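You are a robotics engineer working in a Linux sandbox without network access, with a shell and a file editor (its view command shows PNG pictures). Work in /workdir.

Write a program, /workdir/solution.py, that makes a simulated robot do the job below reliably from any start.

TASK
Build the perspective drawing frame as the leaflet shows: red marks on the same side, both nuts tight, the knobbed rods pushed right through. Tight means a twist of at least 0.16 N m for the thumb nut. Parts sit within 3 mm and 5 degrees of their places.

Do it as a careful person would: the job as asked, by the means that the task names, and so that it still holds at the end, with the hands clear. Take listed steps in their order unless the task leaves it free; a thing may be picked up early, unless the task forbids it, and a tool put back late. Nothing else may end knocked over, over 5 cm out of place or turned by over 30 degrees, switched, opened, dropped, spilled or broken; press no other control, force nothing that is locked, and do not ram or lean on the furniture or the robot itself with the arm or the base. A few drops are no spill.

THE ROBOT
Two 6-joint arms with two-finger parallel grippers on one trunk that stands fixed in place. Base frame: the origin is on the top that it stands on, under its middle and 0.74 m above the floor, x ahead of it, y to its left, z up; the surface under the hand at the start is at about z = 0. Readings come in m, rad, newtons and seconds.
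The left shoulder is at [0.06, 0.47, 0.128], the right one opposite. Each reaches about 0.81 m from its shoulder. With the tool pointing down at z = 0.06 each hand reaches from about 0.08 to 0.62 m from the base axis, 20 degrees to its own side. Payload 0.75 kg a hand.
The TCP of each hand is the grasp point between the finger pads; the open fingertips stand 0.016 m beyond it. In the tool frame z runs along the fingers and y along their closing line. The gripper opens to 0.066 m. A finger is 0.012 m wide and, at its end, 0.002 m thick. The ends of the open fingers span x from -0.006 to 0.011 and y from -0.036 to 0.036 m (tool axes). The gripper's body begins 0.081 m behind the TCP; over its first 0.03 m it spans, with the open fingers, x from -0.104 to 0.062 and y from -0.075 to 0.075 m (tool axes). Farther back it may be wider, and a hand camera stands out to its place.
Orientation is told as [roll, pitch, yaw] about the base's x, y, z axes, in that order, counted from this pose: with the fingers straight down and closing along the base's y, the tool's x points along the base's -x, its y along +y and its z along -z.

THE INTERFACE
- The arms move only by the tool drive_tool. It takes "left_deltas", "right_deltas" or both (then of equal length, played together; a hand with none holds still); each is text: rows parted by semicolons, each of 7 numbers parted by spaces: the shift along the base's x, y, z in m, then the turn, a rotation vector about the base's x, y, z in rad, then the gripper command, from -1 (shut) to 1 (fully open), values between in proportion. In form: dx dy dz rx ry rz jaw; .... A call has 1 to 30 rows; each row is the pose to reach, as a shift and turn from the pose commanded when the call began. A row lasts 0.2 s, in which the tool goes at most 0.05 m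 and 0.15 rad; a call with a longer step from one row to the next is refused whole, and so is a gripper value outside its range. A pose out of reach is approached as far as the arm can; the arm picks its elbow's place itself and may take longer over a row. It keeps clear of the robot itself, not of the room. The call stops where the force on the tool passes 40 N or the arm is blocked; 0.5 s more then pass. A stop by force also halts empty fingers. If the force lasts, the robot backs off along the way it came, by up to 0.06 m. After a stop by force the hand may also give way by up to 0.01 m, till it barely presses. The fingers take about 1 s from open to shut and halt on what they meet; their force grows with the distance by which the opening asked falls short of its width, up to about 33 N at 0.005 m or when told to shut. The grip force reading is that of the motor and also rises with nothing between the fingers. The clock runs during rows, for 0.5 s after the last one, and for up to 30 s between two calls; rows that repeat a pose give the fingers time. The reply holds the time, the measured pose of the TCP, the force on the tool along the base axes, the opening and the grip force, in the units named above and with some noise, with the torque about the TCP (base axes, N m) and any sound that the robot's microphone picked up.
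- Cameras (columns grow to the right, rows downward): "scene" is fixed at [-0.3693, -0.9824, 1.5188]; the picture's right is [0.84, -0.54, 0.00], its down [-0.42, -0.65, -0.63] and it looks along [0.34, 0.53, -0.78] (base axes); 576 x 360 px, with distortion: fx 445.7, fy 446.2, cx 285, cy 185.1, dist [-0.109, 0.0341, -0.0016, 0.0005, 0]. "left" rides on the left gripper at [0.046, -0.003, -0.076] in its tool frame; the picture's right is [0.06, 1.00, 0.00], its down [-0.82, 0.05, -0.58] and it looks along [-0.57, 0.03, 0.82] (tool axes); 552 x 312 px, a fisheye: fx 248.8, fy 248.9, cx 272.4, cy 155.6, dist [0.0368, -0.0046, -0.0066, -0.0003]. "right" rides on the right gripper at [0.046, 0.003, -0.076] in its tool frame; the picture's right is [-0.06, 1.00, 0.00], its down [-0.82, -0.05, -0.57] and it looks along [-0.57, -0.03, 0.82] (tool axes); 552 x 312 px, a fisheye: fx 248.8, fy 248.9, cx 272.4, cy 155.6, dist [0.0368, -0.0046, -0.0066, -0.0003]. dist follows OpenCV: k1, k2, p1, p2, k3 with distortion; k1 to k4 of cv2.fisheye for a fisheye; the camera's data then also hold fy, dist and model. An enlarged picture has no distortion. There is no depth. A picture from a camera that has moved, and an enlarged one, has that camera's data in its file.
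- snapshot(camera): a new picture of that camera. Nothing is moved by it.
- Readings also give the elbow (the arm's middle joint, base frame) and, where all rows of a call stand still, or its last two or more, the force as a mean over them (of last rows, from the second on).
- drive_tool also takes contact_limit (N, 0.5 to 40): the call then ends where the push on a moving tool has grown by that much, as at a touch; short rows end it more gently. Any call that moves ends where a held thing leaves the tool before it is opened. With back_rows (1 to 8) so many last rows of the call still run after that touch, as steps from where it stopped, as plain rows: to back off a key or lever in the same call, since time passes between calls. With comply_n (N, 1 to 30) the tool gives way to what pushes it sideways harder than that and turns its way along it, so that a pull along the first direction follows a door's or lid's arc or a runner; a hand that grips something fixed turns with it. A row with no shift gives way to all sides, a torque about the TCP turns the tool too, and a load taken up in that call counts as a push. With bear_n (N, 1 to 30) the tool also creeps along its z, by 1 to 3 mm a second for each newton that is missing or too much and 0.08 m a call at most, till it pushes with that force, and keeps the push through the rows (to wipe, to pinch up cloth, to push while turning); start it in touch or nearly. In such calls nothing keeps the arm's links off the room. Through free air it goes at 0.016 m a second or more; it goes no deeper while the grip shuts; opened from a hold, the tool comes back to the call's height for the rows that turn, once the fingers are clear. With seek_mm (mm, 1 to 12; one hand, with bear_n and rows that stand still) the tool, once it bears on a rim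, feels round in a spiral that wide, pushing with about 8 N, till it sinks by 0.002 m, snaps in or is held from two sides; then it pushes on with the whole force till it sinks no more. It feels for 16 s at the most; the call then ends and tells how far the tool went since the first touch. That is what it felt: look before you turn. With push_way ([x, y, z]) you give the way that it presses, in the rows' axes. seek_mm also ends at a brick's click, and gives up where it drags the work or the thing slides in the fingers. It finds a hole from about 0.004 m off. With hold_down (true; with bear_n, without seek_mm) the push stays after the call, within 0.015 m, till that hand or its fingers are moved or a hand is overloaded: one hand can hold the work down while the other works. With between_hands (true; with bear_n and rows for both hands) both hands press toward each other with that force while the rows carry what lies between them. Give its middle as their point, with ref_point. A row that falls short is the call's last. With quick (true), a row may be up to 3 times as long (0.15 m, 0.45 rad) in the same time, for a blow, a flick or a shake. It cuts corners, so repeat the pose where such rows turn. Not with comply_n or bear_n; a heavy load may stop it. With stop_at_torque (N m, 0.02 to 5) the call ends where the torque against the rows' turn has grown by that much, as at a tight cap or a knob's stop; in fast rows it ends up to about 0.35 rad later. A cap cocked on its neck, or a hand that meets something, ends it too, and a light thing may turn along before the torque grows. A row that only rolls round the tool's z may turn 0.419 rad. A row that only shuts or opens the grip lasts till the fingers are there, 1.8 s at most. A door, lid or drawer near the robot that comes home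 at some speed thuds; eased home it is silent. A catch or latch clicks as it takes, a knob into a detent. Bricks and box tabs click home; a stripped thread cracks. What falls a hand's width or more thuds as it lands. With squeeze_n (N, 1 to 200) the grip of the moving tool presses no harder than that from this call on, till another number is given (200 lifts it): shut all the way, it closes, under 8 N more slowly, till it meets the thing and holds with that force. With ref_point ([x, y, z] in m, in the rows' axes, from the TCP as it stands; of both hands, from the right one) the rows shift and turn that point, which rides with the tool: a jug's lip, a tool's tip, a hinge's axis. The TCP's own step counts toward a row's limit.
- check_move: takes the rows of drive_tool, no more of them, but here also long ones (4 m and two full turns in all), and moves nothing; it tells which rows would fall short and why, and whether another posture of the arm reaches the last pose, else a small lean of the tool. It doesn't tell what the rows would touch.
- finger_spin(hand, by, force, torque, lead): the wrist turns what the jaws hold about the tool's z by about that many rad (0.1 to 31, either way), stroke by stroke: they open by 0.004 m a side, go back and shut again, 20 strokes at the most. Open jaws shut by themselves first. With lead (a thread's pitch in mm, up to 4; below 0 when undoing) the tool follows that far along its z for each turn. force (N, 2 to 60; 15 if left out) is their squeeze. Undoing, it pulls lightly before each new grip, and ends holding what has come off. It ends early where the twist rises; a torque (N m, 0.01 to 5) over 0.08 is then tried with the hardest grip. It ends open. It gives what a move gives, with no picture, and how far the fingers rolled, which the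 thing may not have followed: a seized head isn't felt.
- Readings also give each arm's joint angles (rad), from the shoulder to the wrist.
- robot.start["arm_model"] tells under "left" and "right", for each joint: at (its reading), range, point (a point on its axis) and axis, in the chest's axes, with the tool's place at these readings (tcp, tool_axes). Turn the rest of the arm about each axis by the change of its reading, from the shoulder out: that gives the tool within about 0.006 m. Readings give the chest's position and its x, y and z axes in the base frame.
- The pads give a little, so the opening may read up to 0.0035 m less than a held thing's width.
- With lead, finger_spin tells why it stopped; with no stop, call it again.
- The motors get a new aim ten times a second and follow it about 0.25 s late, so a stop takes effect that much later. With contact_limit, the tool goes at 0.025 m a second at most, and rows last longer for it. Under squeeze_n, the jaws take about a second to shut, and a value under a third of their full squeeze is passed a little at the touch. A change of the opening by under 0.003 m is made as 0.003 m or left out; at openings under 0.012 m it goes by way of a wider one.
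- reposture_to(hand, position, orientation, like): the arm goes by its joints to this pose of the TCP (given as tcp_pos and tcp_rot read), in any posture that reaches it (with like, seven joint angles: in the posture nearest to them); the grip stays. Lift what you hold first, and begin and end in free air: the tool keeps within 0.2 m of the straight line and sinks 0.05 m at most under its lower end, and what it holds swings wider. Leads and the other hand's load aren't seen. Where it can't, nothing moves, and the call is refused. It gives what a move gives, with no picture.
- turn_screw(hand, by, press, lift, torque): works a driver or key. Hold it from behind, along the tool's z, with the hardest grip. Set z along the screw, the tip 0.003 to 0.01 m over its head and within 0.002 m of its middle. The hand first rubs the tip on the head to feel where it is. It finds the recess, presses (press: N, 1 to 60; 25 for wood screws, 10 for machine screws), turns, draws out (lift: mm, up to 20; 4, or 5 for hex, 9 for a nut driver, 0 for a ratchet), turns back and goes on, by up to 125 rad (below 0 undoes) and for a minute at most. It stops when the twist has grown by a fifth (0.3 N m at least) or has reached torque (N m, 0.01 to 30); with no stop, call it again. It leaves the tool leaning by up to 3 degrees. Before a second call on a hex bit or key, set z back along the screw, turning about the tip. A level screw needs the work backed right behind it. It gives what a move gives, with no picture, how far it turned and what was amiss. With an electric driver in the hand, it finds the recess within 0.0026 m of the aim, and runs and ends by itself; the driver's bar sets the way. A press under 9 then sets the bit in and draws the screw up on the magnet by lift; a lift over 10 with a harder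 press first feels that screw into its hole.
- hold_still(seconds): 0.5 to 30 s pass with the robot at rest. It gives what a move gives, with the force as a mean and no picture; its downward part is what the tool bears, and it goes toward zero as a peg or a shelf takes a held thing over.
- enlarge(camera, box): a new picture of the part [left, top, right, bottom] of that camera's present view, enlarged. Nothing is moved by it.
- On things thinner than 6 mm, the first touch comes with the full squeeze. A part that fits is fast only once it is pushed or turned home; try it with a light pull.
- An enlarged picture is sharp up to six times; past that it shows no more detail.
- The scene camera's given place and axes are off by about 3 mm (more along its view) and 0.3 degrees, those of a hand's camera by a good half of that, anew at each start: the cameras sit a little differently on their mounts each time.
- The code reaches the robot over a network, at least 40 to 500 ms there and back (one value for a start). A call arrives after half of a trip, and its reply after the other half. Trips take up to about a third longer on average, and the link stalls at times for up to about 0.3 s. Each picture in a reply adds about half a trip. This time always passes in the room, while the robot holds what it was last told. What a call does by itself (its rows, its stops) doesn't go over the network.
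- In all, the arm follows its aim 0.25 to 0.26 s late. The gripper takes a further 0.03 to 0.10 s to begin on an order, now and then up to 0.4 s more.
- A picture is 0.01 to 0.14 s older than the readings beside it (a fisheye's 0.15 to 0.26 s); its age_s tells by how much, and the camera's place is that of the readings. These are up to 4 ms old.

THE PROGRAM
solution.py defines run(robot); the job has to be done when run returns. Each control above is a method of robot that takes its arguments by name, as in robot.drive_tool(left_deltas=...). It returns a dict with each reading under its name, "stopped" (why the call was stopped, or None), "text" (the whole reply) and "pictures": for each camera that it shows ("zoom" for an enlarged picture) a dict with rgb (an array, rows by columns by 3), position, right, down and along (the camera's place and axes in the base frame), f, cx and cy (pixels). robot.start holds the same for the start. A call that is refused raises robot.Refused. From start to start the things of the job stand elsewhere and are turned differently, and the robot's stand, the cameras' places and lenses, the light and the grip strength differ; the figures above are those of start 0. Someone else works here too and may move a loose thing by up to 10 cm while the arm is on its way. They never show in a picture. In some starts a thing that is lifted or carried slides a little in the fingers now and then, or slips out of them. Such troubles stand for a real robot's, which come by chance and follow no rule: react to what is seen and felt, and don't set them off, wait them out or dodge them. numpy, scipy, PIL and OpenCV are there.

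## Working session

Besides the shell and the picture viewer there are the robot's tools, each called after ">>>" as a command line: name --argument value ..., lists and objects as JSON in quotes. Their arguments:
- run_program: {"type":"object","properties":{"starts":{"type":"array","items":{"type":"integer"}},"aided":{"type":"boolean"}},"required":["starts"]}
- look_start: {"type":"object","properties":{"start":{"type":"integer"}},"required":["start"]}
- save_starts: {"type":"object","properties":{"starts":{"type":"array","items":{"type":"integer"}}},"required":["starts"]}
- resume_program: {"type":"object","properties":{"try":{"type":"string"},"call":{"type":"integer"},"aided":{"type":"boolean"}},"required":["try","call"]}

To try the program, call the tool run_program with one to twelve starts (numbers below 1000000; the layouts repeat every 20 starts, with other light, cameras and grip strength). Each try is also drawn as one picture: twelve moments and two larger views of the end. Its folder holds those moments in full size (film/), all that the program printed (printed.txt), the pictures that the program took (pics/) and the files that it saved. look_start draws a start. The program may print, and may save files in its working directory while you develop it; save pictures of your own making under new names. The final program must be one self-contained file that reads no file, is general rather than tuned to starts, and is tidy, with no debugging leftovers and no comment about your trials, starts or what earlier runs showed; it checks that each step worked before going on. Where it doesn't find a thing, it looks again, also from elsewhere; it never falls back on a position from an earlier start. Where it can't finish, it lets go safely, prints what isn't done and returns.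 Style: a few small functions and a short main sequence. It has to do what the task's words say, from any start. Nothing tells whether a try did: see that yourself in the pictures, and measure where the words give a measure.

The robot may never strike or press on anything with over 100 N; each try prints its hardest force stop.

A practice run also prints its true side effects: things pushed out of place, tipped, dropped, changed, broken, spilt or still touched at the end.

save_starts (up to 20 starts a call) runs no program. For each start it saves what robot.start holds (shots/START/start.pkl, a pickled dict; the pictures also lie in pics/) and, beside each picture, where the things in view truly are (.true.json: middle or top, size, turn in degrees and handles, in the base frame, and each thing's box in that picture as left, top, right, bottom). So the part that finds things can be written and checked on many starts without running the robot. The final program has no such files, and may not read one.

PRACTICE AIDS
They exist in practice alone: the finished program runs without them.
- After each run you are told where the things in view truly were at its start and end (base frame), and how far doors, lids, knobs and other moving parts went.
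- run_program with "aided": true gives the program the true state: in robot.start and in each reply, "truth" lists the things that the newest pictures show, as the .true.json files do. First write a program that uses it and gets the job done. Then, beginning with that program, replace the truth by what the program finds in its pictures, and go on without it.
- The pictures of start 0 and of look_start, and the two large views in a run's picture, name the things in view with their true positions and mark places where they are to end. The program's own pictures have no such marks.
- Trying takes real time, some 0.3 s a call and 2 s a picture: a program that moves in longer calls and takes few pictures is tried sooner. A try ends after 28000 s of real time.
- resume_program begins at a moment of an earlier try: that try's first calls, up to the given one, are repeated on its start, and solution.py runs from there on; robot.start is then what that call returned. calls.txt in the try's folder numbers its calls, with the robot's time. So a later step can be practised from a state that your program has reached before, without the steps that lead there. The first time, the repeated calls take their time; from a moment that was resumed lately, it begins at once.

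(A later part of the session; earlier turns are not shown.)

```bash
cd /workdir; cat src/d_parts.py src/g_room.py src/i_carry.py
```

```text
# ---------------------------------------------------------------- the parts (millimetres)

def board_shape():
    shape = Shape().box((-120, -100, 8), (120, 100, 25), lambda m: m[1] == 100 and m[2] > 20 or (m[2], m[1]) == (25, 0))
    shape.box((-120, 40, 25), (120, 100, 37), lambda m: m[2] == 25 and m[1] != 40)
    for s in (-1, 1):
        shape.line((120 * s, -100, 25), (120 * s, 40, 25), Z, X * s).slot(91 * s, 65, 37, 14, 18)
    for x in (-40, 0, 40):
        shape.ring((x, 75, 37), Z, 4.2, hole=True)
    return shape.slot(0, -75, 25, 14.4, 10.4)


def stand_shape():
    return Shape().box((-100, -60, 0), (100, 60, 30), lambda m: m[2] == 0).slot(60, 35, 30, 14.4, 10.4)


def rest_shape():
    shape = Shape().box((-85, -45, 0), (85, 45, 5), lambda m: m[2] < 5)
    for s in (-1, 1):
        shape.box((75 * s - 5, -45, 5), (75 * s + 5, 45, 23.5), lambda m: m[2] == 5)
    return shape


def upright_shape():
    shape = Shape().box((-11, -13, 0), (11, 13, 120)).box((-6.6, -8.6, -24), (6.6, 8.6, 0), lambda m: m[2] == 0)
    for s, z in itertools.product((-1, 1), (40, 80)):
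        shape.ring((11 * s, 0, z), X * s, 6)
    return shape.tube((0, 0, 120), (0, 0, 143), 3).ring((0, 0, 144.5), Z, 2.6)


def pointed_shape(length):
    shape = Shape().tube((0, 0, 5), (0, 0, length), 2.5).tube((0, 0, 0), (0, 0, 5), 1.1, 2.5)
    return shape.ring((0, 0, 0), -Z, 1.1, walls=True).ring((0, 0, 5), -Z, 2.5, walls=True)


def rod_shape():
    return pointed_shape(153).tube((0, 0, 153), (0, 0, 158), 2.5, 1.1).ring((0, 0, 158), Z, 1.1, walls=True)


def rail_shape():
    shape = Shape().box((-108, -17, 0), (108, 17, 16))
    for x, y, r in ((-91, -4, 3.3), (91, -4, 3.3), (-40, 6, 2.8), (0, 6, 2.8), (40, 6, 2.8)):
        shape.ring((x, y, 16), Z, r, hole=True)
    return shape.outline([(-30, -17, 16), (30, -17, 16), (30, -9, 16), (-30, -9, 16)], Z)


def nut_shape():
    shape = Shape().tube((0, 0, 8.5), (0, 0, 16.5), 11.7).tube((0, 0, 0), (0, 0, 8.5), 7)
    shape.solid(np.vstack([circle((0, 0, 17), Z, 11, 12), [(0, 0, 10)]]))
    return shape.ring((0, 0, 17), Z, 11.25).ring((0, 0, 17), Z, 3.12, hole=True).ring((0, 0, 8.5), -Z, 11.7, walls=True)


def knobbed_shape():
    shape = pointed_shape(212).tube((0, 0, 212), (0, 0, 230), 7.5)
    return shape.ring((0, 0, 212), -Z, 7.5, walls=True).ring((0, 0, 230), Z, 7.5, walls=True)


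def post_shape():
    shape = Shape().box((-11, -8, 0), (11, 8, 47)).box((-6.9, -4.9, -14), (6.9, 4.9, 0), lambda m: m[2] == 0)
    return shape.slot(0, 0, 47, 12.6, 5.8)


def peep_shape():
    shape = Shape().box((-6, -2.5, 0), (6, 2.5, 24), lambda m: m[2] == 24)
    shape.solid(np.vstack([circle((0, y, 40), Y, 18, 16) for y in (-2.5, 2.5)]))
    for s in (-1, 1):
        shape.ring((0, 2.5 * s, 40), Y * s, 18, walls=True)
    return shape


def leaflet_shape():
    corners = [(x, y, z) for x in (-210, 210) for y, z in ((-96, 0), (46, 265), (96, 0))]
    return Shape().solid(corners).outline([corners[k] for k in (0, 1, 4, 3)], unit((0, -265, 142)), hole=-1)


def robot_shape():
    shape = Shape().tube((0, 0, 0), (0, 0, 80), 53).tube((0, 0, 80), (0, 0, 135), 36).tube((0, 0, 135), (0, 0, 600), 22)
    for side in SIDE:
        foot = shoulder(side) / MM * (1, 1, 0)
        shape.tube(foot, foot + Z * 25, 108, 80).tube(foot, foot + Z * 160, 75)
    return shape


@functools.cache
def hand_shape(opening_mm):
    """The gripper's body, camera and fingers, with the fingertips' outlines as the camera sees them."""
    shape = Shape().block((-34, -75, -114), (36, 75, -81)).block((-104, -28, -155), (0, 28, -90))
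    shape.block((25, -24, -105), (64, 24, -62)).block((-42, -42, -225), (42, 42, -110))
    rings = ((16.1, -1.1, 8.9, -0.1, 1.5), (-25, -16, 16.8, 4, 20.3), (-81, -30, 26, 9, 42))
    for s in (-1, 1):
        tip, mid, root = ([(x, s * (opening_mm / 2 + y), z) for x in (x0, x1) for y in (y0, y1)] for z, x0, x1, y0, y1 in rings)
        shape.solid(tip + mid).solid(mid + root)
        shape.line(tip[2], tip[0], -Z, dark=Y * s).line(tip[0], mid[0], -Z, dark=Y * s).line(tip[3], mid[3], -Z, dark=-X)
    return shape


Hold = collections.namedtuple("Hold", "pose width cost")
Kind = collections.namedtuple("Kind", "shape twins rests holds")


def at(x, y, z):
    return shift(np.array([x, y, z]) * MM)


def spins(count):
    return [turn(Z * k * 2 * math.pi / count) for k in range(count)]


def lying(height, spin=0):
    return at(0, 0, height) @ turn(Y * 90 * DEG) @ turn(Z * spin * DEG)


def holds(places, widths, tilts, pad=np.eye(4)):
    """Ways to grip a part from above at a point of the pads. The widths go evenly round it; a tilt brings the camera nearer to its foot."""
    return [Hold(at(*place) @ spin @ turn(-Y * tilt * DEG) @ pose(DOWN) @ inv(pad), width * MM, cost + tilt_cost)
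            for place, cost in places.items() for spin, width in zip(spins(len(widths)), widths) if width
            for tilt, tilt_cost in tilts.items()]


TILTS = {0: 0, 8: 0.1, 16: 0.5, 24: 1.5, 32: 3, -8: 1, 45: 5, 60: 7, -60: 8}
KINDS = {
    "board": Kind(board_shape(), spins(1), [np.eye(4)], []),
    "leaflet": Kind(leaflet_shape(), spins(1), [np.eye(4)], []),
    "stand": Kind(stand_shape(), spins(1), [np.eye(4)], []),
    "rest": Kind(rest_shape(), spins(1), [np.eye(4)], []),
    "upright": Kind(upright_shape(), spins(2), [lying(11), lying(13, 90)],
                    holds({(0, 0, 97): 0, (0, 0, 70): 0.5}, [26, 22] * 2, TILTS)),
    "rod": Kind(rod_shape(), spins(16), [lying(2.5)], holds({(0, 0, 135): 0, (0, 0, 110): 0.5}, [5] * 16, TILTS)),
    "rail": Kind(rail_shape(), spins(1), [np.eye(4)],
                 holds({(x, 0, 21): abs(x) / 20 for x in range(-60, 61, 20)}, [34, 0] * 2, {0: 0, 12: 0.5, -12: 0.5, 24: 1.5, -24: 1.5})),
    "nut": Kind(nut_shape(), spins(16), [np.eye(4)], holds({(0, 0, 22): 0}, [24] * 16, {0: 0, 15: 1, 30: 2})),
    "knobbed rod": Kind(knobbed_shape(), spins(4), [lying(5)],
                        holds({(0, 0, 222.5): 0}, [15] * 4, {-38: 0.5, -45: 0, -53: 0.3, -60: 1}, at(3.5, 0, 10))
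                        + holds({(0, 0, 150): 0, (0, 0, 180): 0}, [5] * 4, {-70: 0, -80: 0.5, -90: 1}, at(3, 0, 8))),
    "post": Kind(post_shape(), spins(2), [at(0, 0, 14), lying(11), lying(8, 90)],
                 holds({(0, 0, 33): 0}, [16, 22] * 2, TILTS, at(2, 0, 7))),
    "peep sight": Kind(peep_shape(), spins(2), [lying(2.5, 90)], holds({(0, 0, 50): 0}, [5, 0] * 2, {**TILTS, 0: 1.5, 8: 1})
                       + holds({(0, 0, 46): 4}, [0, 36] * 2, TILTS)),
}
STOCK = {
    "stand": [("upright", at(x, 35, 30)) for x in (-70, -5)] + [("rod", at(x, -35, 6)) for x in (-75, -30, 15)]
    + [("peep sight", at(65, -35, 14))],
    "rest": [("knobbed rod", at(-112, y, 0) @ lying(20.5)) for y in (-25, 25)],
}


# ---------------------------------------------------------------- keeping clear

ROOMY = 0.022
SWEEP = np.array([0.5, 0.5, 0.45, 0.25, 0.3, 0.15])
WANDER = np.array([0.25, 0.3, 0.35, 0.2, 0.3, 0.4])


def merged(bodies, frame=np.eye(4)):
    shape = Shape()
    for body in bodies:
        shape.add(body.shape, frame @ body.world)
    return shape


def sweep(a, b):
    """About how far the hand goes between two sets of joint angles."""
    return norm((b - a) * SWEEP)


def path_length(path):
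    return sum(map(sweep, path, path[1:]))


class Room:
    """What an arm has to keep clear of."""

    def __init__(self, side, bodies):
        self.side, self.shape = side, merged(bodies)

    def clearance(self, tool, q):
        T, joints, _ = arm_frames(self.side, q)
        forearm = self.shape.distance(np.linspace(joints[2], joints[3], 8), ROOMY + 0.04) - 0.04
        return self.shape.apart(tool, T, min(forearm, (tool.skin @ T[2, :3]).min() + T[2, 3]))

    def waypoints(self, start, goal, rng):
        """Joint angles worth passing: above and behind both ends, then ever farther from the straight way."""
        for height, end in itertools.product((0.03, 0.06, 0.1, 0.15), (start, goal)):
            T = arm_frames(self.side, end)[0]
            yield from joint_angles(self.side, np.array([shift(Z * height) @ T, T @ shift(-Z * height)]))
        for count in range(1000):
            yield start + (goal - start) * rng.uniform(-0.1, 1.1) + rng.normal(size=6) * WANDER * rng.uniform(0.2, 1 + count / 400)

    def route(self, tool, start, goal, ramp):
        """Joint angles to pass on the way. The hand keeps farther off things, by ramp, the farther it is from both ends."""
        ends = [(q, self.clearance(tool, q) - 0.002) for q in (start, goal)]

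        def free(q):
            return self.clearance(tool, q) >= min([ROOMY - 0.002] + [c + ramp * max(sweep(q, end) - 0.02, 0) for end, c in ends])

        def open_leg(a, b):
            return all(free(q) for q in rng.permutation(np.linspace(a, b, int(sweep(a, b) / 0.008) + 3)[1:-1]))

        def link(paths, q):
            nearest = sorted((path + [q] for path in paths), key=path_length)
            return next((path for path in nearest[:3] + nearest[3::len(nearest) // 4 + 1] if open_leg(*path[-2:])), None)

        rng, trees, found = np.random.default_rng(0), ([[start]], [[goal]]), []
        if open_leg(start, goal):
            return [start, goal]
        for q in self.waypoints(start, goal, rng):
            if within_limits(q, 0.08) and free(q):
                links = [link(paths, q) for paths in trees]
                for paths, path in zip(trees, links):
                    paths += [path] if path else []
                found += [links[0] + links[1][-2::-1]] if all(links) else []
            if len(found) >= 6:
                break
        return min(found, key=lambda path: path_length(path) + 0.05 * len(path), default=None)


# ---------------------------------------------------------------- choosing how to carry a part

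BACK, LIFT, HOVER = 0.055, 0.04, 0.03
GAPE = 0.018
FINGERTIP = np.array([(-1.1, 0, 16.1), (8.9, 0, 16.1)]) * MM
Carry = collections.namedtuple("Carry", "cost arm hold goal")


def strain(side, T):
    """A cost for hand poses that grows as joints near their limits."""
    margin = leeway(joint_angles(side, T))
    return np.where(margin.min(-1) > 0.07, (np.maximum(1 - margin / 0.45, 0) ** 2).sum(-1), np.inf)


def station_poses(T, out):
    """Where the hand passes as it comes to grip at T, or lets go there, and as it carries the part along out."""
    drawn = [T + np.pad(out[..., None] * share, [(0, 0)] * (out.ndim - 1) + [(0, 1), (3, 0)]) for share in (0.5, 1)]
    return [T, T @ shift(-Z * BACK / 2), T @ shift(-Z * BACK)] + drawn


def open_hand(hold):
    return hand_shape(round(min(hold.width + GAPE, OPEN) / MM))


def station_cost(room, hold, T, out):
    """A cost that grows as the hand comes closer to things; endless where it would touch them."""
    least = ROOMY
    for P in station_poses(T, out):
        least = min(least, room.clearance(open_hand(hold), joint_angles(room.side, P)))
        if least < 0.002:
            return np.inf
    return 4 * max(1 - least / 0.012, 0) ** 2


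def off_the_top(hold, part, T):
    """The hold, raised where need be to keep the fingertips off the top on which the part rests."""
    floor = 0 if part.parent else apply(T, part.shape.skin)[:, 2].min()
    lack = floor + 0.0025 - apply(T @ hold.pose, FINGERTIP)[:, 2].min()
    return Hold(inv(T) @ shift(Z * lack) @ T @ hold.pose, hold.width, hold.cost + lack / 0.008) if 0 < lack < 0.009 else hold


def plan_carry(world, part, start, goals, depth=0, arms=None, ways=None, planned=()):
    """The best arm, hold and goal for taking the part from start (None: it is held) to one of the goal poses."""
    ways, goals = ways or part.kind.holds, np.array(goals)
    ways = ways if start is None else [off_the_top(hold, part, start) for hold in ways]
    grips, outs = np.array([hold.pose for hold in ways]), goals[:, :3, 2] * (depth + HOVER) if depth else np.tile(Z * LIFT, (len(goals), 1))
    best = Carry(np.inf, None, None, None)
    for arm in arms or world.arms:
        room = Room(arm.side, [*world.obstacles(part), *planned])
        costs = np.array([hold.cost for hold in ways]) + sum(strain(arm.side, P) for P in station_poses(goals[:, None] @ grips, outs[:, None])) / 2
        if start is not None:
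            costs = costs + sum(strain(arm.side, P) for P in station_poses(start @ grips, Z * LIFT)) / 3

        @functools.cache
        def taking(k):
            fits = part.shape.apart(open_hand(ways[k]), ways[k].pose, ROOMY) > 0.003
            return 0 if start is None else station_cost(room, ways[k], start @ grips[k], Z * LIFT) if fits else np.inf

        for g, k in zip(*np.unravel_index(np.argsort(costs, None), costs.shape)):
            if costs[g, k] >= best.cost - 0.1:
                break
            if costs[g, k] + taking(k) < best.cost:
                cost = costs[g, k] + taking(k) + station_cost(room, ways[k], goals[g] @ grips[k], outs[g])
                best = Carry(cost, arm, ways[k], g) if cost < best.cost else best
    return best


def free_spots(world, part, near, keep_off=()):
    """Poses, nearest first, at which the part can be put down as it rests now: on the table or the board's slab."""
    board = world.named("board")[0]
    others = merged([world.trunk, *keep_off] + [t for t in world.things if part not in t.chain() and t is not board])
    rest = max(part.kind.rests, key=lambda rest: rest[2, :3] @ part.world[2, :3])
    rest = shift(-apply(rest, part.shape.skin.mean(0)) * (1, 1, 0)) @ rest
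    grid = np.mgrid[0.07:0.5:0.02, -0.5:0.5:0.025].reshape(2, -1).T
    for x, y in sorted(grid, key=lambda p: norm(p - near[:2])):
        spots = []
        for yaw in np.arange(0, 2 * math.pi, math.pi / 4)[:1 if part.name == "nut" else 8]:
            T = flat(x, y, yaw) @ rest
            skin = apply(inv(board.world) @ T, part.shape.skin) / MM
            on_slab = (np.abs(skin[:, :2] - (0, -30)) < (112, 62)).all() and np.linalg.norm(skin[:, :2] - (0, -75), axis=1).min() > 12
            T = shift(Z * 25 * MM * on_slab) @ T
            if others.apart(part.shape, T, 0.03) >= 0.03 and (on_slab or board.shape.apart(part.shape, inv(board.world) @ T, 0.03) >= 0.03):
                spots.append(T)
        if spots:
            yield spots


def plan_relay(world, part, goals, depth, ways):
    """A spot from which the part can be taken on to its goal, and how to carry it there."""
    best, found = (np.inf, None, None), 0
    for spots in itertools.islice(free_spots(world, part, np.array([0.2, 0.0])), 60):
        for spot in spots:
            onward = plan_carry(world, part, spot, goals, depth, ways=ways)
            if onward.cost < best[0]:
                twins = [spot @ twin for twin in part.kind.twins if (spot @ twin)[2, 2] * spot[2, 2] > 0.9] or [spot]
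                there = plan_carry(world, part, part.world, twins)
                found += there.cost < np.inf
                if there.cost + onward.cost < best[0]:
                    best = (there.cost + onward.cost, there, twins)
        if found >= 6:
            break
    return best
```

```bash
cd /workdir; cat src/k_build.py
```

```text
# ---------------------------------------------------------------- handling the parts

Seat = collections.namedtuple("Seat", "parent pose mouths stride play")
FULL_GRIP, LIGHT_GRIP = 200, 12
IN_HAND = spread((1.5, 0.5, 1.5), (1, 2.5, 1))
SLID = spread((4, 0.5, 6), (1, 8, 1))
PECKS = np.array([(0, 0)] * 3 + sorted(itertools.product((0, -1, 1), repeat=2), key=norm)[1:] + [(-2, 0), (2, 0), (0, -2), (0, 2)])


def reach_for(world, arm, thing, hold):
    """Bring the open fingers round the thing, looking at it on the way."""
    world.park(world.other(arm))
    arm.jaw = min(hold.width + GAPE, OPEN)
    world.travel(arm, thing.world @ hold.pose @ shift(-Z * BACK))
    world.confirm(arm, thing, (thing.world @ hold.pose)[:3, 3], 0.55)
    back = -(thing.world @ hold.pose)[:3, 2] * 0.01
    arm.settle(shift(back * 3.5) @ thing.world @ hold.pose, back)
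    world.confirm(arm, thing, (thing.world @ hold.pose)[:3, 3], 0.35)
    end = thing.world @ hold.pose
    arm.go(arm.run_up(shift(back * 3) @ end, back) + arm.line(shift(back * 3) @ end, end, 0.006))


def fetch(world, part, carry):
    """Grip the part."""
    arm, hold, world.in_work = carry.arm, carry.hold, part
    reach_for(world, arm, part, hold)
    off = gap(np.eye(4), inv(arm.hand.T) @ part.world @ hold.pose)
    arm.grip(0, squeeze_n=FULL_GRIP)
    if not max(hold.width - 0.005, 0.0015) < arm.opening < hold.width + 0.003:
        arm.grip(hold.width + GAPE)
        arm.glide(arm.hand.T @ shift(-Z * BACK))
        raise Trouble(f"the fingers missed the {part.name}")
    part.origin = (part.parent, part.T)
    part.T, part.parent, arm.held = twist(off * (1, 0, 1, 0, 1, 0)) @ inv(hold.pose), arm.hand, part
    world.belief.reset(part, in_axes(part.T, IN_HAND))


def pick_up(world, part, carry):
    fetch(world, part, carry)
    carry.arm.glide(shift(Z * LIFT) @ carry.arm.hand.T)


def let_go(world, arm, parent, T, doubt, back=BACK):
    """Open the fingers on a part that now stands at T on the parent, and draw the hand back."""
    part = arm.held
    arm.relax()
    arm.grip(arm.opening + GAPE)
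    part.T, part.parent, arm.held = T, parent, None
    world.belief.reset(part, doubt)
    arm.glide(arm.hand.T @ shift(-Z * back))


def look_at_held(world, view, part, loose):
    """Correct the pose of a part in the fingers, also if it has slid; tells whether it was seen."""
    for doubt in (IN_HAND * loose, SLID):
        world.belief.loosen(part, in_axes(part.T, doubt))
        if world.fit(view, part).share >= 0.6:
            return True
    world.belief.reset(part, in_axes(part.T, IN_HAND))
    return False


def put_down(world, arm, goal):
    """Stand the held part on a flat top."""
    part = arm.held
    world.travel(arm, shift(Z * LIFT) @ goal @ inv(part.T))
    view = arm.picture(goal[:3, 3], 0.6)
    world.fit(view, world.named("board")[0])
    look_at_held(world, view, part, 1.0)
    end = goal @ inv(part.T)
    arm.settle(shift(Z * 0.008) @ end, Z * 0.01)
    arm.glide(shift(-Z * 0.001) @ end, 0.003, push=np.r_[-2 * Z, 0, 0, 0])
    spot = shift((part.world[:3, 3] - goal[:3, 3]) * (1, 1, 0)) @ goal
    let_go(world, arm, None, spot, in_axes(pose(spot[:3, :3]), spread((2, 2, 0), (0, 0, 2))))


def carry_to(world, part, carry, goals):
    """Take the part to one of the goal poses on a flat top."""
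    pick_up(world, part, carry)
    put_down(world, carry.arm, goals[carry.goal])


def set_aside(world, part, planned):
    """Move a loose part to where planned bodies neither touch it nor wall it in; tells whether it was moved."""
    def safe(T):
        return merged(planned).apart(part.shape, T, 0.02) > 0.016 and plan_carry(world, part, T, [T], planned=planned).cost < 5

    if safe(part.world):
        return False
    for spots in itertools.islice(free_spots(world, part, part.middle, planned), 80):
        spots = [spot @ twin for spot in spots if safe(spot) for twin in part.kind.twins[:1 if spot[2, 2] < 0.9 else None]]
        carry = spots and plan_carry(world, part, part.world, spots)
        if carry and carry.cost < 6:
            carry_to(world, part, carry, spots)
            return True
    return False


class Fitting:
    """A held part on its way into its seat, along its own z."""

    def __init__(self, world, arm, part, seat, twin):
        self.world, self.arm, self.part, self.seat, self.twin = world, arm, part, seat, twin
        self.tip = Z * part.shape.skin[:, 2].min()
        self.slack = 3.5 * MM if part.name == "knobbed rod" else 1.5 * MM

    @property
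    def goal(self):
        return self.seat.parent.world @ self.seat.pose @ self.twin

    @property
    def axis(self):
        return self.goal[:3, 2]

    @property
    def entrance(self):
        return apply(self.goal, self.tip + Z * self.seat.mouths[0])

    @property
    def off(self):
        """Where the part's tip is, from where it is to end."""
        return apply(inv(self.goal) @ self.part.world, self.tip) - self.tip

    def hand_at(self, short, aside=(0, 0)):
        return self.goal @ shift((*aside, short)) @ inv(self.part.T)

    def push(self, force):
        return np.r_[-force * self.axis, 0, 0, 0]

    def look(self, half_angle, loose):
        """Correct the poses of the part and its seat; tells whether both were seen."""
        eye, grip = self.arm.camera.world[:3, 3], self.arm.hand.T[:3, 3]
        view = self.arm.picture(eye + unit(self.entrance - eye) + unit(grip - eye) * (half_angle > 0.4), half_angle)
        marks = self.seat.parent.chain()[::-1] + [t for t in self.world.things if t.built and t.name in ("upright", "rail")]
        found = [self.world.fit(view, mark).share >= 0.6 for mark in dict.fromkeys(marks) if mark is not self.part]
        if "rod" in self.part.name and self.off[2] > self.seat.mouths[0]:
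            look_at_held(self.world, view, self.part, loose)
            swing_to_tip(view, self.part, grip)
        return look_at_held(self.world, view, self.part, loose) and any(found)

    def line_up(self, mouth):
        """Bring the part just before a mouth of its seat."""
        guided = mouth < self.seat.mouths[0]
        self.arm.settle(self.hand_at(mouth + 0.001 + 2 * self.slack), self.axis * 0.009, apply(self.part.T, self.tip) * (not guided))

    def enter(self, mouth):
        """Peck at a mouth and round it, till the part goes in."""
        if self.off[2] > mouth + 2 * HOVER:
            self.arm.glide(self.hand_at(mouth + HOVER))
            self.look(0.6, 1.0)
        for count, aside in enumerate(PECKS * self.seat.stride):
            for half_angle, loose in ((0.6, 0.3), (0.3, 0.05)) if count % 4 == 0 else ((0.35, 0.5),):
                self.line_up(mouth)
                self.look(half_angle, loose)
            start, end = self.hand_at(mouth + 2 * self.slack, aside), self.hand_at(mouth - 0.0035 - self.slack, aside)
            self.arm.thrust(start, self.axis * 0.009, end, 0.002)
            if self.off[2] < mouth - 0.0005 - self.slack:
                return True
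        return False

    def wiggle(self, force, radius):
        """Circle under a push, so that the part frees itself where it has caught."""
        short, turns = self.off[2], np.linspace(0, 1, 24)
        ring = radius * np.minimum(4 * turns, 1)[:, None] * np.column_stack([np.cos(4.5 * math.pi * turns), np.sin(4.5 * math.pi * turns)])
        self.arm.go([self.arm.joints_for(self.hand_at(short, aside)) for aside in [*ring, ring[-1] / 2, (0, 0)]], self.push(force))

    def press_home(self):
        """Push the part the rest of the way, freeing it where it catches; tells whether it is seen to be home."""
        for force, radius in ((3, 0), (5, 0), (6, 0.003), (6, 0.006), (9, 0.006), (9, 0.003), (12, 0)):
            if radius:
                self.wiggle(force - 1, radius)
            self.arm.glide(self.hand_at(0), 0.005, push=self.push(force))
            self.look(0.6, 1.0)
            if self.off[2] < self.slack + 0.001 * (force > 3):
                return True
        return False

    def finish(self):
        """Bring the part home, let go, and see that it stays."""
        if not (all(self.enter(mouth) for mouth in self.seat.mouths if mouth < self.off[2]) and self.press_home()):
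            raise Trouble(f"the {self.part.name} does not go into its seat")
        let_go(self.world, self.arm, self.seat.parent, self.seat.pose, self.seat.play)
        self.world.confirm(self.arm, self.part, self.entrance, 0.6)

    def back_out(self):
        """Draw the part out of its seat."""
        self.arm.relax()
        self.arm.glide(shift(self.axis * max(self.seat.mouths[0] + HOVER - self.off[2], 0)) @ self.arm.hand.T, push=self.push(0))


# ---------------------------------------------------------------- the thumb nuts

WRIST_ROLL, PITCH, THREAD = 2.8, 1 * MM, 6.8 * MM
TIGHT, WRIST_FRICTION, MARGIN = 0.16, 0.12, 0.06


def leave_nut(fitting, height, back=0.02):
    """Let go of the nut, which stands this high over its seat."""
    seat = fitting.seat
    let_go(fitting.world, fitting.arm, seat.parent, seat.pose @ shift(Z * height), seat.play, back)


def grip_nut(fitting, roll, squeeze):
    """Roll the wrist and take a new grip on the nut, which is on its stud."""
    arm, nut = fitting.arm, fitting.part
    arm.roll(roll)
    fitting.world.confirm(arm, nut, nut.middle, 0.4)
    heading = turn(Z * (yaw_of(inv(nut.world) @ arm.hand.T) - math.pi))
    arm.settle(nut.world @ at(0, 0, 20) @ heading @ pose(DOWN), fitting.axis * 0.012)
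    arm.grip(0, squeeze_n=squeeze)
    nut.attach(arm.hand)
    arm.held = nut
    arm.glide(shift(-Z * PITCH) @ arm.hand.T, push=fitting.push(1))


def tighten(arm):
    """Turn on in small steps till the twist is ample or the knurl starts to slip; tells whether the nut is tight."""
    felt, narrowest = [0, 0, 0], arm.opening
    while len(felt) < 45 and felt[-3] < TIGHT + WRIST_FRICTION + MARGIN and arm.opening < narrowest + 0.45 * MM:
        if arm.roll(0.035):
            break
        felt, narrowest = sorted(felt + [arm.twist]), min(narrowest, arm.opening)
        note('      tw %.2f' % arm.twist, 'q6 %.1f' % (arm.hand.q[5] / DEG), arm.reply.get('sound'), arm.opening)
    return felt[-3] > TIGHT + WRIST_FRICTION


def run_down(fitting, height):
    """Spin the held nut down with a light grip, and tighten it with the full one on the same flats of its knurl."""
    arm = fitting.arm
    for _ in range(14):
        first = arm.rolled
        seated = arm.roll(WRIST_ROLL - first, 0.25, stop_at_torque=0.05)
        height = max(height - (arm.rolled - first) / (2 * math.pi) * PITCH, 0)
        note('   stroke', f1(fitting.off), 'op', arm.opening, 'tw %.2f' % arm.twist, 'height %.1f' % (height * 1e3), seated)
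        leave_nut(fitting, height)
        if seated:
            grip_nut(fitting, -math.pi * (arm.rolled > 0.5), FULL_GRIP)
            if tighten(arm):
                if height > 2.5 * MM:
                    note('TIGHT TOO HIGH')
                return leave_nut(fitting, 0, BACK)
            leave_nut(fitting, height)
        grip_nut(fitting, -WRIST_ROLL - arm.rolled, LIGHT_GRIP)
    leave_nut(fitting, height, BACK)
    raise Trouble("a nut does not get tight")


def screw_on(fitting):
    """Set the held nut on its stud and screw it down."""
    mouth = fitting.seat.mouths[0]
    for half_angle in (0.6, 0.3):
        fitting.line_up(mouth)
        fitting.look(half_angle, 0.1)
    fitting.arm.thrust(fitting.hand_at(mouth + 0.003), fitting.axis * 0.009, fitting.hand_at(mouth - 0.005), 0.002)
    fitting.arm.grip(0, squeeze_n=LIGHT_GRIP)
    run_down(fitting, THREAD)


# ---------------------------------------------------------------- building

def seat_poses(part, seat):
    return [seat.parent.world @ seat.pose @ twin for twin in part.kind.twins]


def held_plan(world, arm, seat):
    """How the part can be brought to the seat as it is held."""
    held = Hold(inv(arm.held.T), arm.opening + 0.002, 0)
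    return plan_carry(world, arm.held, None, seat_poses(arm.held, seat), seat.mouths[0], [arm], [held])


def fit_in(world, arm, seat):
    """Put the held part into the seat."""
    part, carry = arm.held, held_plan(world, arm, seat)
    if carry.arm is None:
        raise Trouble(f"the {part.name} cannot be brought to its seat as it is held")
    fitting = Fitting(world, arm, part, seat, part.kind.twins[carry.goal])
    if part.name == "nut":
        fitting.twin = turn(Z * (SIDE[arm.side] * arm.joints_for(fitting.hand_at(0))[5] + WRIST_ROLL)) @ fitting.twin
    world.travel(arm, fitting.hand_at(seat.mouths[0] + HOVER))
    if not fitting.look(0.6, 1.0):
        raise Trouble(f"the {part.name} or its seat cannot be seen")
    try:
        screw_on(fitting) if part.name == "nut" else fitting.finish()
    except Trouble:
        if arm.holding and part.name == "nut":
            leave_nut(fitting, THREAD / 2, BACK)
        elif arm.holding:
            fitting.back_out()
        raise


def push_home(world, part, seat, ways=None):
    """Take a new grip on a part that is on its way into its seat, and finish."""
    short = norm(part.T[:3, 3] - seat.pose[:3, 3])
    carry = plan_carry(world, part, part.world, seat_poses(part, seat)[:1], short, ways=ways)
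    if carry.arm is None:
        raise Trouble(f"the {part.name} cannot be gripped to push it home")
    fetch(world, part, carry)
    fitting = Fitting(world, carry.arm, part, seat, np.eye(4))
    try:
        run_down(fitting, short) if part.name == "nut" else fitting.finish()
    except Trouble:
        if carry.arm.holding:
            let_go(world, carry.arm, seat.parent, inv(seat.parent.world) @ part.world, spread(2, 1))
        raise


def best_carry(world, parts, seat, ways):
    plans = [(plan_carry(world, part, part.world, seat_poses(part, seat), seat.mouths[0], ways=ways), part) for part in parts]
    return min(plans, key=lambda plan: plan[0].cost)


def take_one(world, parts, seats, ways):
    """Pick up the part that is best placed for one of the seats; if none is, move one to a better spot first."""
    for _ in range(3):
        for seat in seats:
            carry, part = best_carry(world, parts, seat, ways)
            if carry.arm:
                pick_up(world, part, carry)
                return carry.arm
        relays = [(plan_relay(world, part, seat_poses(part, seats[0]), seats[0].mouths[0], ways), part) for part in parts]
        (_, carry, spots), part = min(relays, key=lambda relay: relay[0][0])
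        if not carry:
            break
        carry_to(world, part, carry, spots)
    raise Trouble(f"no way is found to bring a {parts[0].name} to its seat")


def install(world, name, *seats):
    """Build in one part of this name, from whatever state an earlier attempt has left. A second seat lies halfway in."""
    parts, home = [part for part in world.named(name) if not part.built], seats[0]
    ways = [hold for hold in KINDS[name].holds if name != "nut" or hold.pose[2, 2] < -0.999]
    part, seat = next((part for part in parts if part.parent is home.parent), None), None
    if part is None:
        arm = next((arm for arm in world.arms if arm.held), None) or take_one(world, parts, seats, ways)
        part, seat = arm.held, next((seat for seat in seats if held_plan(world, arm, seat).arm), home)
        fit_in(world, arm, seat)
    if seat is not home:
        push_home(world, part, home, ways)
    part.seat = home


def steps(world):
    """The leaflet's steps: the name of a part, its seat, and a seat halfway in for a part that may need a new grip there."""
    board, post = world.named("board")[0], world.named("post")[0]
    sagging = in_axes(at(0, 0, -99), spread((0.4, 0.4, 4), (2, 4, 0)))
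    for x in (91, -91):
        yield "upright", Seat(board, at(x, 65, 37), [24 * MM], 0.6 * MM, spread((0.4, 0.4, 0.2), (0.4, 0.4, 1.5)))
    for x in (40, 0, -40):
        yield "rod", Seat(board, at(x, 75, 13), [24 * MM], 1.5 * MM, spread(0.3, (2.5, 2.5, 0)))
    yield "rail", Seat(board, at(0, 69, 157), [24 * MM], 1.5 * MM, spread(0.4, 1))
    for upright in sorted(world.named("upright"), key=lambda upright: -upright.T[0, 3]):
        yield "nut", Seat(upright, at(0, 0, 136), [8.5 * MM], 0.8 * MM, spread((0.3, 0.3, 1), (0.5, 0.5, 0)))
    for z in (77, 117):
        yield ("knobbed rod", Seat(board, at(-110, 65, 0) @ lying(z), [212 * MM, 30 * MM], 1.6 * MM, spread((0.4, 0.4, 3), (0.2, 0.2, 0))),
               Seat(board, at(-8, 65, 0) @ lying(z), [110 * MM], 1.6 * MM, sagging))
    yield "post", Seat(board, at(0, -75, 25), [14 * MM], 0.6 * MM, spread(0.4, 1))
    yield "peep sight", Seat(post, at(0, 0, 31.8), [16 * MM], 0.6 * MM, spread(0.4, 1))
```

```bash
cd /workdir; cat src/h_world.py src/l_check.py src/m_main.py
```

```text
# ---------------------------------------------------------------- finding things and getting about

SURVEY = ((0.12, 0.25, 70, 0), (0.20, 0.10, 30, 0), (0.38, 0.20, 10, 10), (0.42, 0.40, 0, 5), (0.22, 0.45, 0, -5))
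SECOND_SURVEY = ((0.15, 0.33, 110, 0), (0.27, 0.14, 70, 10), (0.40, 0.28, -30, 12), (0.36, 0.50, 50, 0), (0.30, 0.33, -40, 0))
PARK, HIGH = (0.20, 0.42, 0, 0), 0.29
SIGHT_LINE = rot(-Y * 18 * DEG) @ Z
FROM_ABOVE = [(-0.2, 0, 1), (-0.6, 0, 1), (-0.4, 0.5, 1), (-0.4, -0.5, 1), (0.2, 0.4, 1), (0.2, -0.4, 1)]
FACING_THE_ROBOT = (-120 * DEG, -60 * DEG)
ON_TOP = spread((6, 6, 0), (0, 0, 4))
SLACK = {"upright": spread((0.5, 0.5, 0.3), (0.3, 0.3, 1)), "rod": spread((0.5, 0.5, 0.3), (2.5, 2.5, 0)),
         "peep sight": spread((0.7, 0.7, 0.3), (2, 2, 2)), "knobbed rod": spread((0.4, 0.7, 3), (0.3, 0.1, 0))}


def overhead(side, x, y, yaw, tilt):
    """A hand pose above all things on the table, mirrored for the right arm."""
    return pose(rot(Z * SIDE[side] * yaw * DEG) @ rot(-Y * tilt * DEG) @ DOWN, (x, -SIDE[side] * y, HIGH))


def in_axes(T, cov):
    """A pose covariance given about some frame, in the axes of a body that stands at T in that frame."""
    R = T[:3, :3].T
    carry = np.block([[R, R @ np.cross(np.eye(3), T[:3, 3]).T], [np.zeros((3, 3)), R]])
    return carry @ cov @ carry.T


class Thing(Body):
    """A thing on the table."""

    def __init__(self, name, T=None, parent=None):
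        self.kind = KINDS[name]
        super().__init__(name, self.kind.shape, T, parent)
        self.seat, self.origin = None, None

    @property
    def built(self):
        return self.seat is not None

    def yaws(self, rest):
        """The range of turns on the table that covers all the ways in which it can look."""
        return FACING_THE_ROBOT if self.name == "leaflet" else (0, 2 * math.pi / (len(self.kind.twins) if rest[2, 2] > 0.9 else 1))

    @property
    def middle(self):
        return apply(self.world, self.shape.skin.mean(0))


class World:
    """The arms, and what is known of the things before them."""

    def __init__(self, robot):
        self.robot, self.belief, self.things, self.in_work = robot, Belief(), [], None
        self.arms = [Arm(robot, side, self.belief) for side in SIDE]
        self.trunk = Body("robot", robot_shape())

    def named(self, name):
        return [thing for thing in self.things if thing.name == name]

    def other(self, arm):
        return self.arms[arm is self.arms[0]]

    def obstacles(self, without=None):
        return [self.trunk] + [thing for thing in self.things if without not in thing.chain()]

    def travel(self, arm, T):
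        """Take the hand to a pose along a free way."""
        tool = merged([arm.hand] + [arm.held] * bool(arm.held), inv(arm.hand.T))
        tool.add(hand_shape(round(arm.jaw / MM)), np.eye(4))
        room, ends = Room(arm.side, self.obstacles(arm.held) + [self.other(arm).hand]), (arm.hand.true_q, arm.joints_for(T))
        path = room.route(tool, *ends, 0.15) or room.route(tool, *ends, 0.02)
        if not path:
            raise Trouble(f"the {arm.side} arm finds no free way")
        rows = []
        for a, b in zip(path, path[1:]):
            count = int(max(sweep(a, b) / 0.03, np.abs(b - a).max() / 0.13)) + 1
            rows += [a + (b - a) * share for share in np.r_[np.arange(1, count), count - 0.3, count] / count]
        arm.go(rows)

    def park(self, arm):
        T = overhead(arm.side, *PARK)
        if norm(gap(arm.hand.T, T)[:3]) > 0.03:
            self.travel(arm, T)

    def fit(self, view, body, least=0.6):
        view.recall()
        return self.belief.fit(view, body, self.things + [view.camera.parent], least)

    def look(self, arm, point, half_angle, bodies):
        """Correct the bodies' poses from a new picture; tells for each whether it was found."""
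        view = arm.picture(point, half_angle)
        return [self.fit(view, body).share >= 0.6 for body in bodies]

    def confirm(self, arm, thing, point, half_angle):
        """Correct the poses of a thing and of what it stands in; it has to be found."""
        chain = thing.chain()[::-1]
        self.belief.loosen(chain[0], in_axes(pose(chain[0].T[:3, :3]), spread((1, 1, 0), (0, 0, 0.4))))
        if not self.look(arm, point, half_angle, chain)[-1]:
            raise Trouble(f"the {thing.name} is not where it was")

    def now(self):
        """Set the models of the hands back to the present, after work on older pictures."""
        for arm in self.arms:
            arm.update(arm.reply)

    def survey(self, stations):
        """Pictures of the whole table from both hands."""
        views = []
        for arm in self.arms:
            self.park(self.other(arm))
            for station in stations:
                self.travel(arm, overhead(arm.side, *station))
                views.append(arm.picture(apply(arm.hand.T, 0.3 * Z), 0.6))
                self.fit(views[-1], arm.hand, 0.7)
                if station is stations[1]:
                    views += [arm.picture((0.55, 0, 0.1), 0.7), arm.picture((0.5, 0, 0), 0.4)]
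        return views

    def look_from(self, point, sides, distance, half_angle):
        """A picture of the point from one of these sides, by whichever hand gets there with ease."""
        turns = [(side, swing(SIGHT_LINE, -side) @ rot(SIGHT_LINE * a * DEG)) for side in unit(sides) for a in range(0, 360, 15)]
        poses = np.array([pose(R, point + side * distance - R @ LENS) for side, R in turns])
        options = [(cost, arm, T) for arm in self.arms for cost, T in zip(strain(arm.side, poses), poses) if cost < np.inf]
        for _, arm, T in sorted(options, key=lambda option: option[0]):
            if Room(arm.side, self.obstacles()).clearance(hand_shape(66), arm.joints_for(T)) >= ROOMY:
                self.park(self.other(arm))
                arm.jaw = OPEN
                self.travel(arm, T)
                return arm.picture(point, half_angle)
        raise Trouble("no place is found to look from")

    def take_in(self, thing, views):
        """Correct the pose of a thing from all the pictures."""
        for view in views:
            self.fit(view, thing, 0.7)
        self.now()


class Search:
    """Looks for a thing, with all that it carries, in a set of pictures."""

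    def __init__(self, world, thing, views, load=()):
        self.world, self.thing, self.views = world, thing, views
        self.known = [other for other in world.things if thing not in other.chain()]
        family = [thing, *load] + [other for other in world.things if thing in other.chain()[1:]]
        self.shape, self.taken = merged(family, inv(thing.world)), merged(self.known + [world.trunk])

    def support(self, view, T):
        """How well a picture bears out that the thing stands about there, and the pose that fits it best."""
        view.recall()
        model, doubt = Body("model", self.shape, T), in_axes(pose(T[:3, :3]), ON_TOP) + spread(1, 0.5)
        fit = Fit(view, model, [model], doubt, self.known + [view.camera.parent]).search()
        self.world.now()
        return fit.seen * (fit.share - 0.65), model.T

    def sightings(self, rests):
        """Views and poses worth a closer fit: first the best of each picture, then the second best, and so on."""
        seen = []
        for view in self.views:
            view.recall()
            covers = merged(self.known + [view.camera.parent])
            spots = [spot for rest in rests for spot in sightings(view, self.shape, rest, covers, self.thing.yaws(rest))]
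            seen += [(rank, -score, view, T) for rank, (score, T) in enumerate(sorted(spots, key=lambda s: -s[0]))]
        return [(view, T) for _, _, view, T in sorted(seen, key=lambda s: s[:2])]

    def same(self, A, B):
        return any(np.abs(apply(A @ twin, self.shape.skin) - apply(B, self.shape.skin)).max() < 0.012 for twin in self.thing.kind.twins)

    def stays(self):
        """Whether the pictures show the thing about where it was."""
        if sum(self.support(view, self.thing.world)[0] - 0.5 for view in self.views) < 0:
            return False
        self.world.belief.loosen(self.thing, in_axes(pose(self.thing.world[:3, :3]), spread((3, 3, 0), (0, 0, 1))))
        self.world.take_in(self.thing, self.views)
        return True

    def vacant(self, T):
        middle = apply(T, [self.thing.shape.skin.mean(0)])
        return self.taken.distance(middle, 0.01) > 0 and self.taken.apart(self.thing.shape, T, 0) > -0.004

    def candidates(self, rests):
        """Poses that the pictures agree on, best first, each with its score and its best view."""
        found = []
        for count, (view, T) in enumerate(self.sightings(rests)):
            if not any(self.same(T, other) for _, _, other in found):
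                score, T = self.support(view, T)
                if score > 2 and self.vacant(T):
                    found.append((score + sum(max(self.support(v, T)[0], -5) for v in self.views if v is not view), view, T))
            if count >= len(self.views) and any(score > 15 for score, _, _ in found):
                break
        note('   found', self.thing.name, [(round(f[0]), f1(f[2][:3, 3])) for f in found])
        return sorted(found, key=lambda f: -f[0])

    def closer(self, T):
        """A closer picture of the thing, if it stands at this pose."""
        middle = apply(T, self.shape.skin.mean(0))
        sides = [side for side in FROM_ABOVE if not self.taken.hides(middle + 0.3 * unit(side), middle + [0.008 * Z], 0.005)]
        return self.world.look_from(middle, sides or FROM_ABOVE, 0.28, 0.3)

    def finds(self, rests):
        """Place the thing where the pictures show it to rest; a faint sighting has to stand a closer look."""
        for score, view, T in self.candidates(rests)[:4]:
            if score < 60:
                view = self.closer(T)
                close, T = self.support(view, T)
                note('closer', self.thing.name, f1(T[:3, 3]), round(close))
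                score = close + np.clip(score, 0, 16)
            if score > 10:
                rest = max(rests, key=lambda rest: rest[2, :3] @ T[2, :3] - abs(rest[2, 3] - T[2, 3]))
                self.thing.T, self.thing.parent = flat(*T[:2, 3], yaw_of(T @ inv(rest))) @ rest, None
                self.world.belief.reset(self.thing, in_axes(pose(self.thing.T[:3, :3]), ON_TOP))
                self.world.take_in(self.thing, dict.fromkeys([view] + self.views))
                return True
        return False


def find_all(world):
    """Look over the table till every thing of the job is found."""
    missing, views = ["board", "stand", "rest", "rail", "leaflet", "nut", "nut", "post"], []
    for arm in world.arms:
        arm.rise(HIGH)
    for stations in (SURVEY, SECOND_SURVEY):
        views += world.survey(stations)
        for name in list(missing):
            thing = Thing(name)
            load = [Thing(kind, T, thing) for kind, T in STOCK.get(name, [])]
            if Search(world, thing, views, load).finds(thing.kind.rests):
                missing.remove(name)
                world.things += [thing, *load]
                for part in load:
                    world.belief.reset(part, SLACK[part.name])
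        if not missing:
            return
    if missing != ["leaflet"]:
        raise Trouble("not found: " + ", ".join(missing))


# ---------------------------------------------------------------- checking the work

ASTRAY = {"upright": spread((0.2, 0.2, 0.3), (1, 0.2, 1)), "rail": spread((0.3, 2, 0.2), (1, 0, 0.3)),
          "nut": spread((0.2, 0.2, 1), 0), "knobbed rod": spread((0.2, 1, 3), (0.2, 0, 0)), "rod": spread(0.2, (1, 1, 0)),
          "post": spread((0.2, 0.2, 2), 0.5), "peep sight": spread((0.2, 0.2, 2), 1)}
INSPECTION = (((95, 65, 115), (0.5, -0.55, 0.65)), ((-80, 65, 115), (-0.5, -0.55, 0.65)), ((0, -75, 55), (0.6, 0.2, 0.75)))
TOLERANCE = 1.8 * MM


def stray(part):
    """How far a part that is built in stands from its place."""
    middle = part.shape.skin.mean(0)
    return norm(apply(part.T, middle) - apply(part.seat.pose, middle))


def inspect(world):
    """Look the frame over; gives the parts that are off their places."""
    board, parts = world.named("board")[0], [thing for thing in world.things if thing.built]
    for part in parts:
        world.belief.loosen(part, ASTRAY[part.name])
    for point, (x, y, z) in INSPECTION:
        sides = [board.T[:3, :3] @ side for side in ((x, y, z), (x, -y, z))]
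        view = world.look_from(apply(board.T, np.multiply(point, MM)), sides, 0.2, 0.6)
        world.belief.loosen(board, spread((1, 1, 0), (0, 0, 0.4)))
        for thing in [board] + parts:
            world.fit(view, thing)
    note('INSPECT', *[f'{p.name[:3]}{f1(apply(p.T, p.shape.skin.mean(0)) - apply(p.seat.pose, p.shape.skin.mean(0)))}' for p in parts])
    return [part for part in parts if part.name in ("knobbed rod", "post", "peep sight", "rail") and stray(part) > TOLERANCE]


def true_up(world):
    """Press home what has shifted since it was built in; the rail comes last, as it sets the frame upright."""
    for _ in range(4):
        strays = inspect(world)
        if not strays:
            return
        for part in sorted(strays, key=lambda part: part.name == "rail"):
            push_home(world, part, part.seat)
    raise Trouble("not in place: " + ", ".join(part.name for part in strays))


# ---------------------------------------------------------------- when something goes wrong

def put_back(world, arm):
    """Return the held part to where it was taken from."""
    parent, T = arm.held.origin
    if parent and parent.name == "stand":
        fit_in(world, arm, Seat(parent, T, [30 * MM - apply(T, arm.held.shape.skin)[:, 2].min()], 1 * MM, SLACK[arm.held.name]))
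    else:
        put_down(world, arm, parent.world @ T if parent else T)


def find_again(world, thing, views):
    """Whether the pictures show the thing: where it was, or resting elsewhere on the table or the board's slab."""
    search, heights = Search(world, thing, views), (0, 25 * MM) if thing.kind.holds else (0,)
    return search.stays() or not thing.built and search.finds([shift(Z * h) @ rest for rest in thing.kind.rests for h in heights])


def look_again(world):
    """Look the table over anew, and search for what is no longer where it was."""
    doubted, views = [thing for thing in world.things if thing.parent is None or thing is world.in_work], []
    for stations in (SURVEY, SECOND_SURVEY):
        views += world.survey(stations)
        doubted = [thing for thing in doubted if not find_again(world, thing, views)]
        if all(thing.built or thing.name == "leaflet" for thing in doubted):
            return
    raise Trouble("lost: " + ", ".join(thing.name for thing in doubted))


def recover(world, keep):
    """Get ready for a new attempt, with the part still in the hand if it is to be kept."""
    for arm in world.arms:
        if arm.held and not arm.holding:
            arm.held.parent, arm.held.T = arm.held.origin
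            world.belief.reset(arm.held, spread(2, 2))
            arm.held = None
        if arm.held and keep:
            return
        if arm.held:
            put_back(world, arm)
        arm.rise(HIGH)
    look_again(world)


def persist(world, action, *args):
    """Do an action, with a few new attempts if it fails."""
    for attempt in range(4):
        try:
            return action(world, *args)
        except Trouble:
            recover(world, keep=action is install and attempt % 2 == 0)
    action(world, *args)


def withdraw(world):
    """Leave the hands empty and clear of the work."""
    for arm in world.arms:
        try:
            if arm.holding:
                put_back(world, arm)
            arm.jaw = OPEN
            world.park(arm)
        except Trouble as trouble:
            print("The hand is not clear:", trouble)


def bring_board(world):
    """Push the board to where both hands reach all of it."""
    for _ in range(24):
        if not persist(world, move_board):
            break


def build(world):
    for step in itertools.islice(steps(world), sum(thing.built for thing in world.things), None):
        persist(world, install, *step)


def run(robot):
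    world = World(robot)
    try:
        find_all(world)
        bring_board(world)
        build(world)
        persist(world, true_up)
    except (Trouble, robot.Refused) as trouble:
        print("Not done:", trouble)
    withdraw(world)
```

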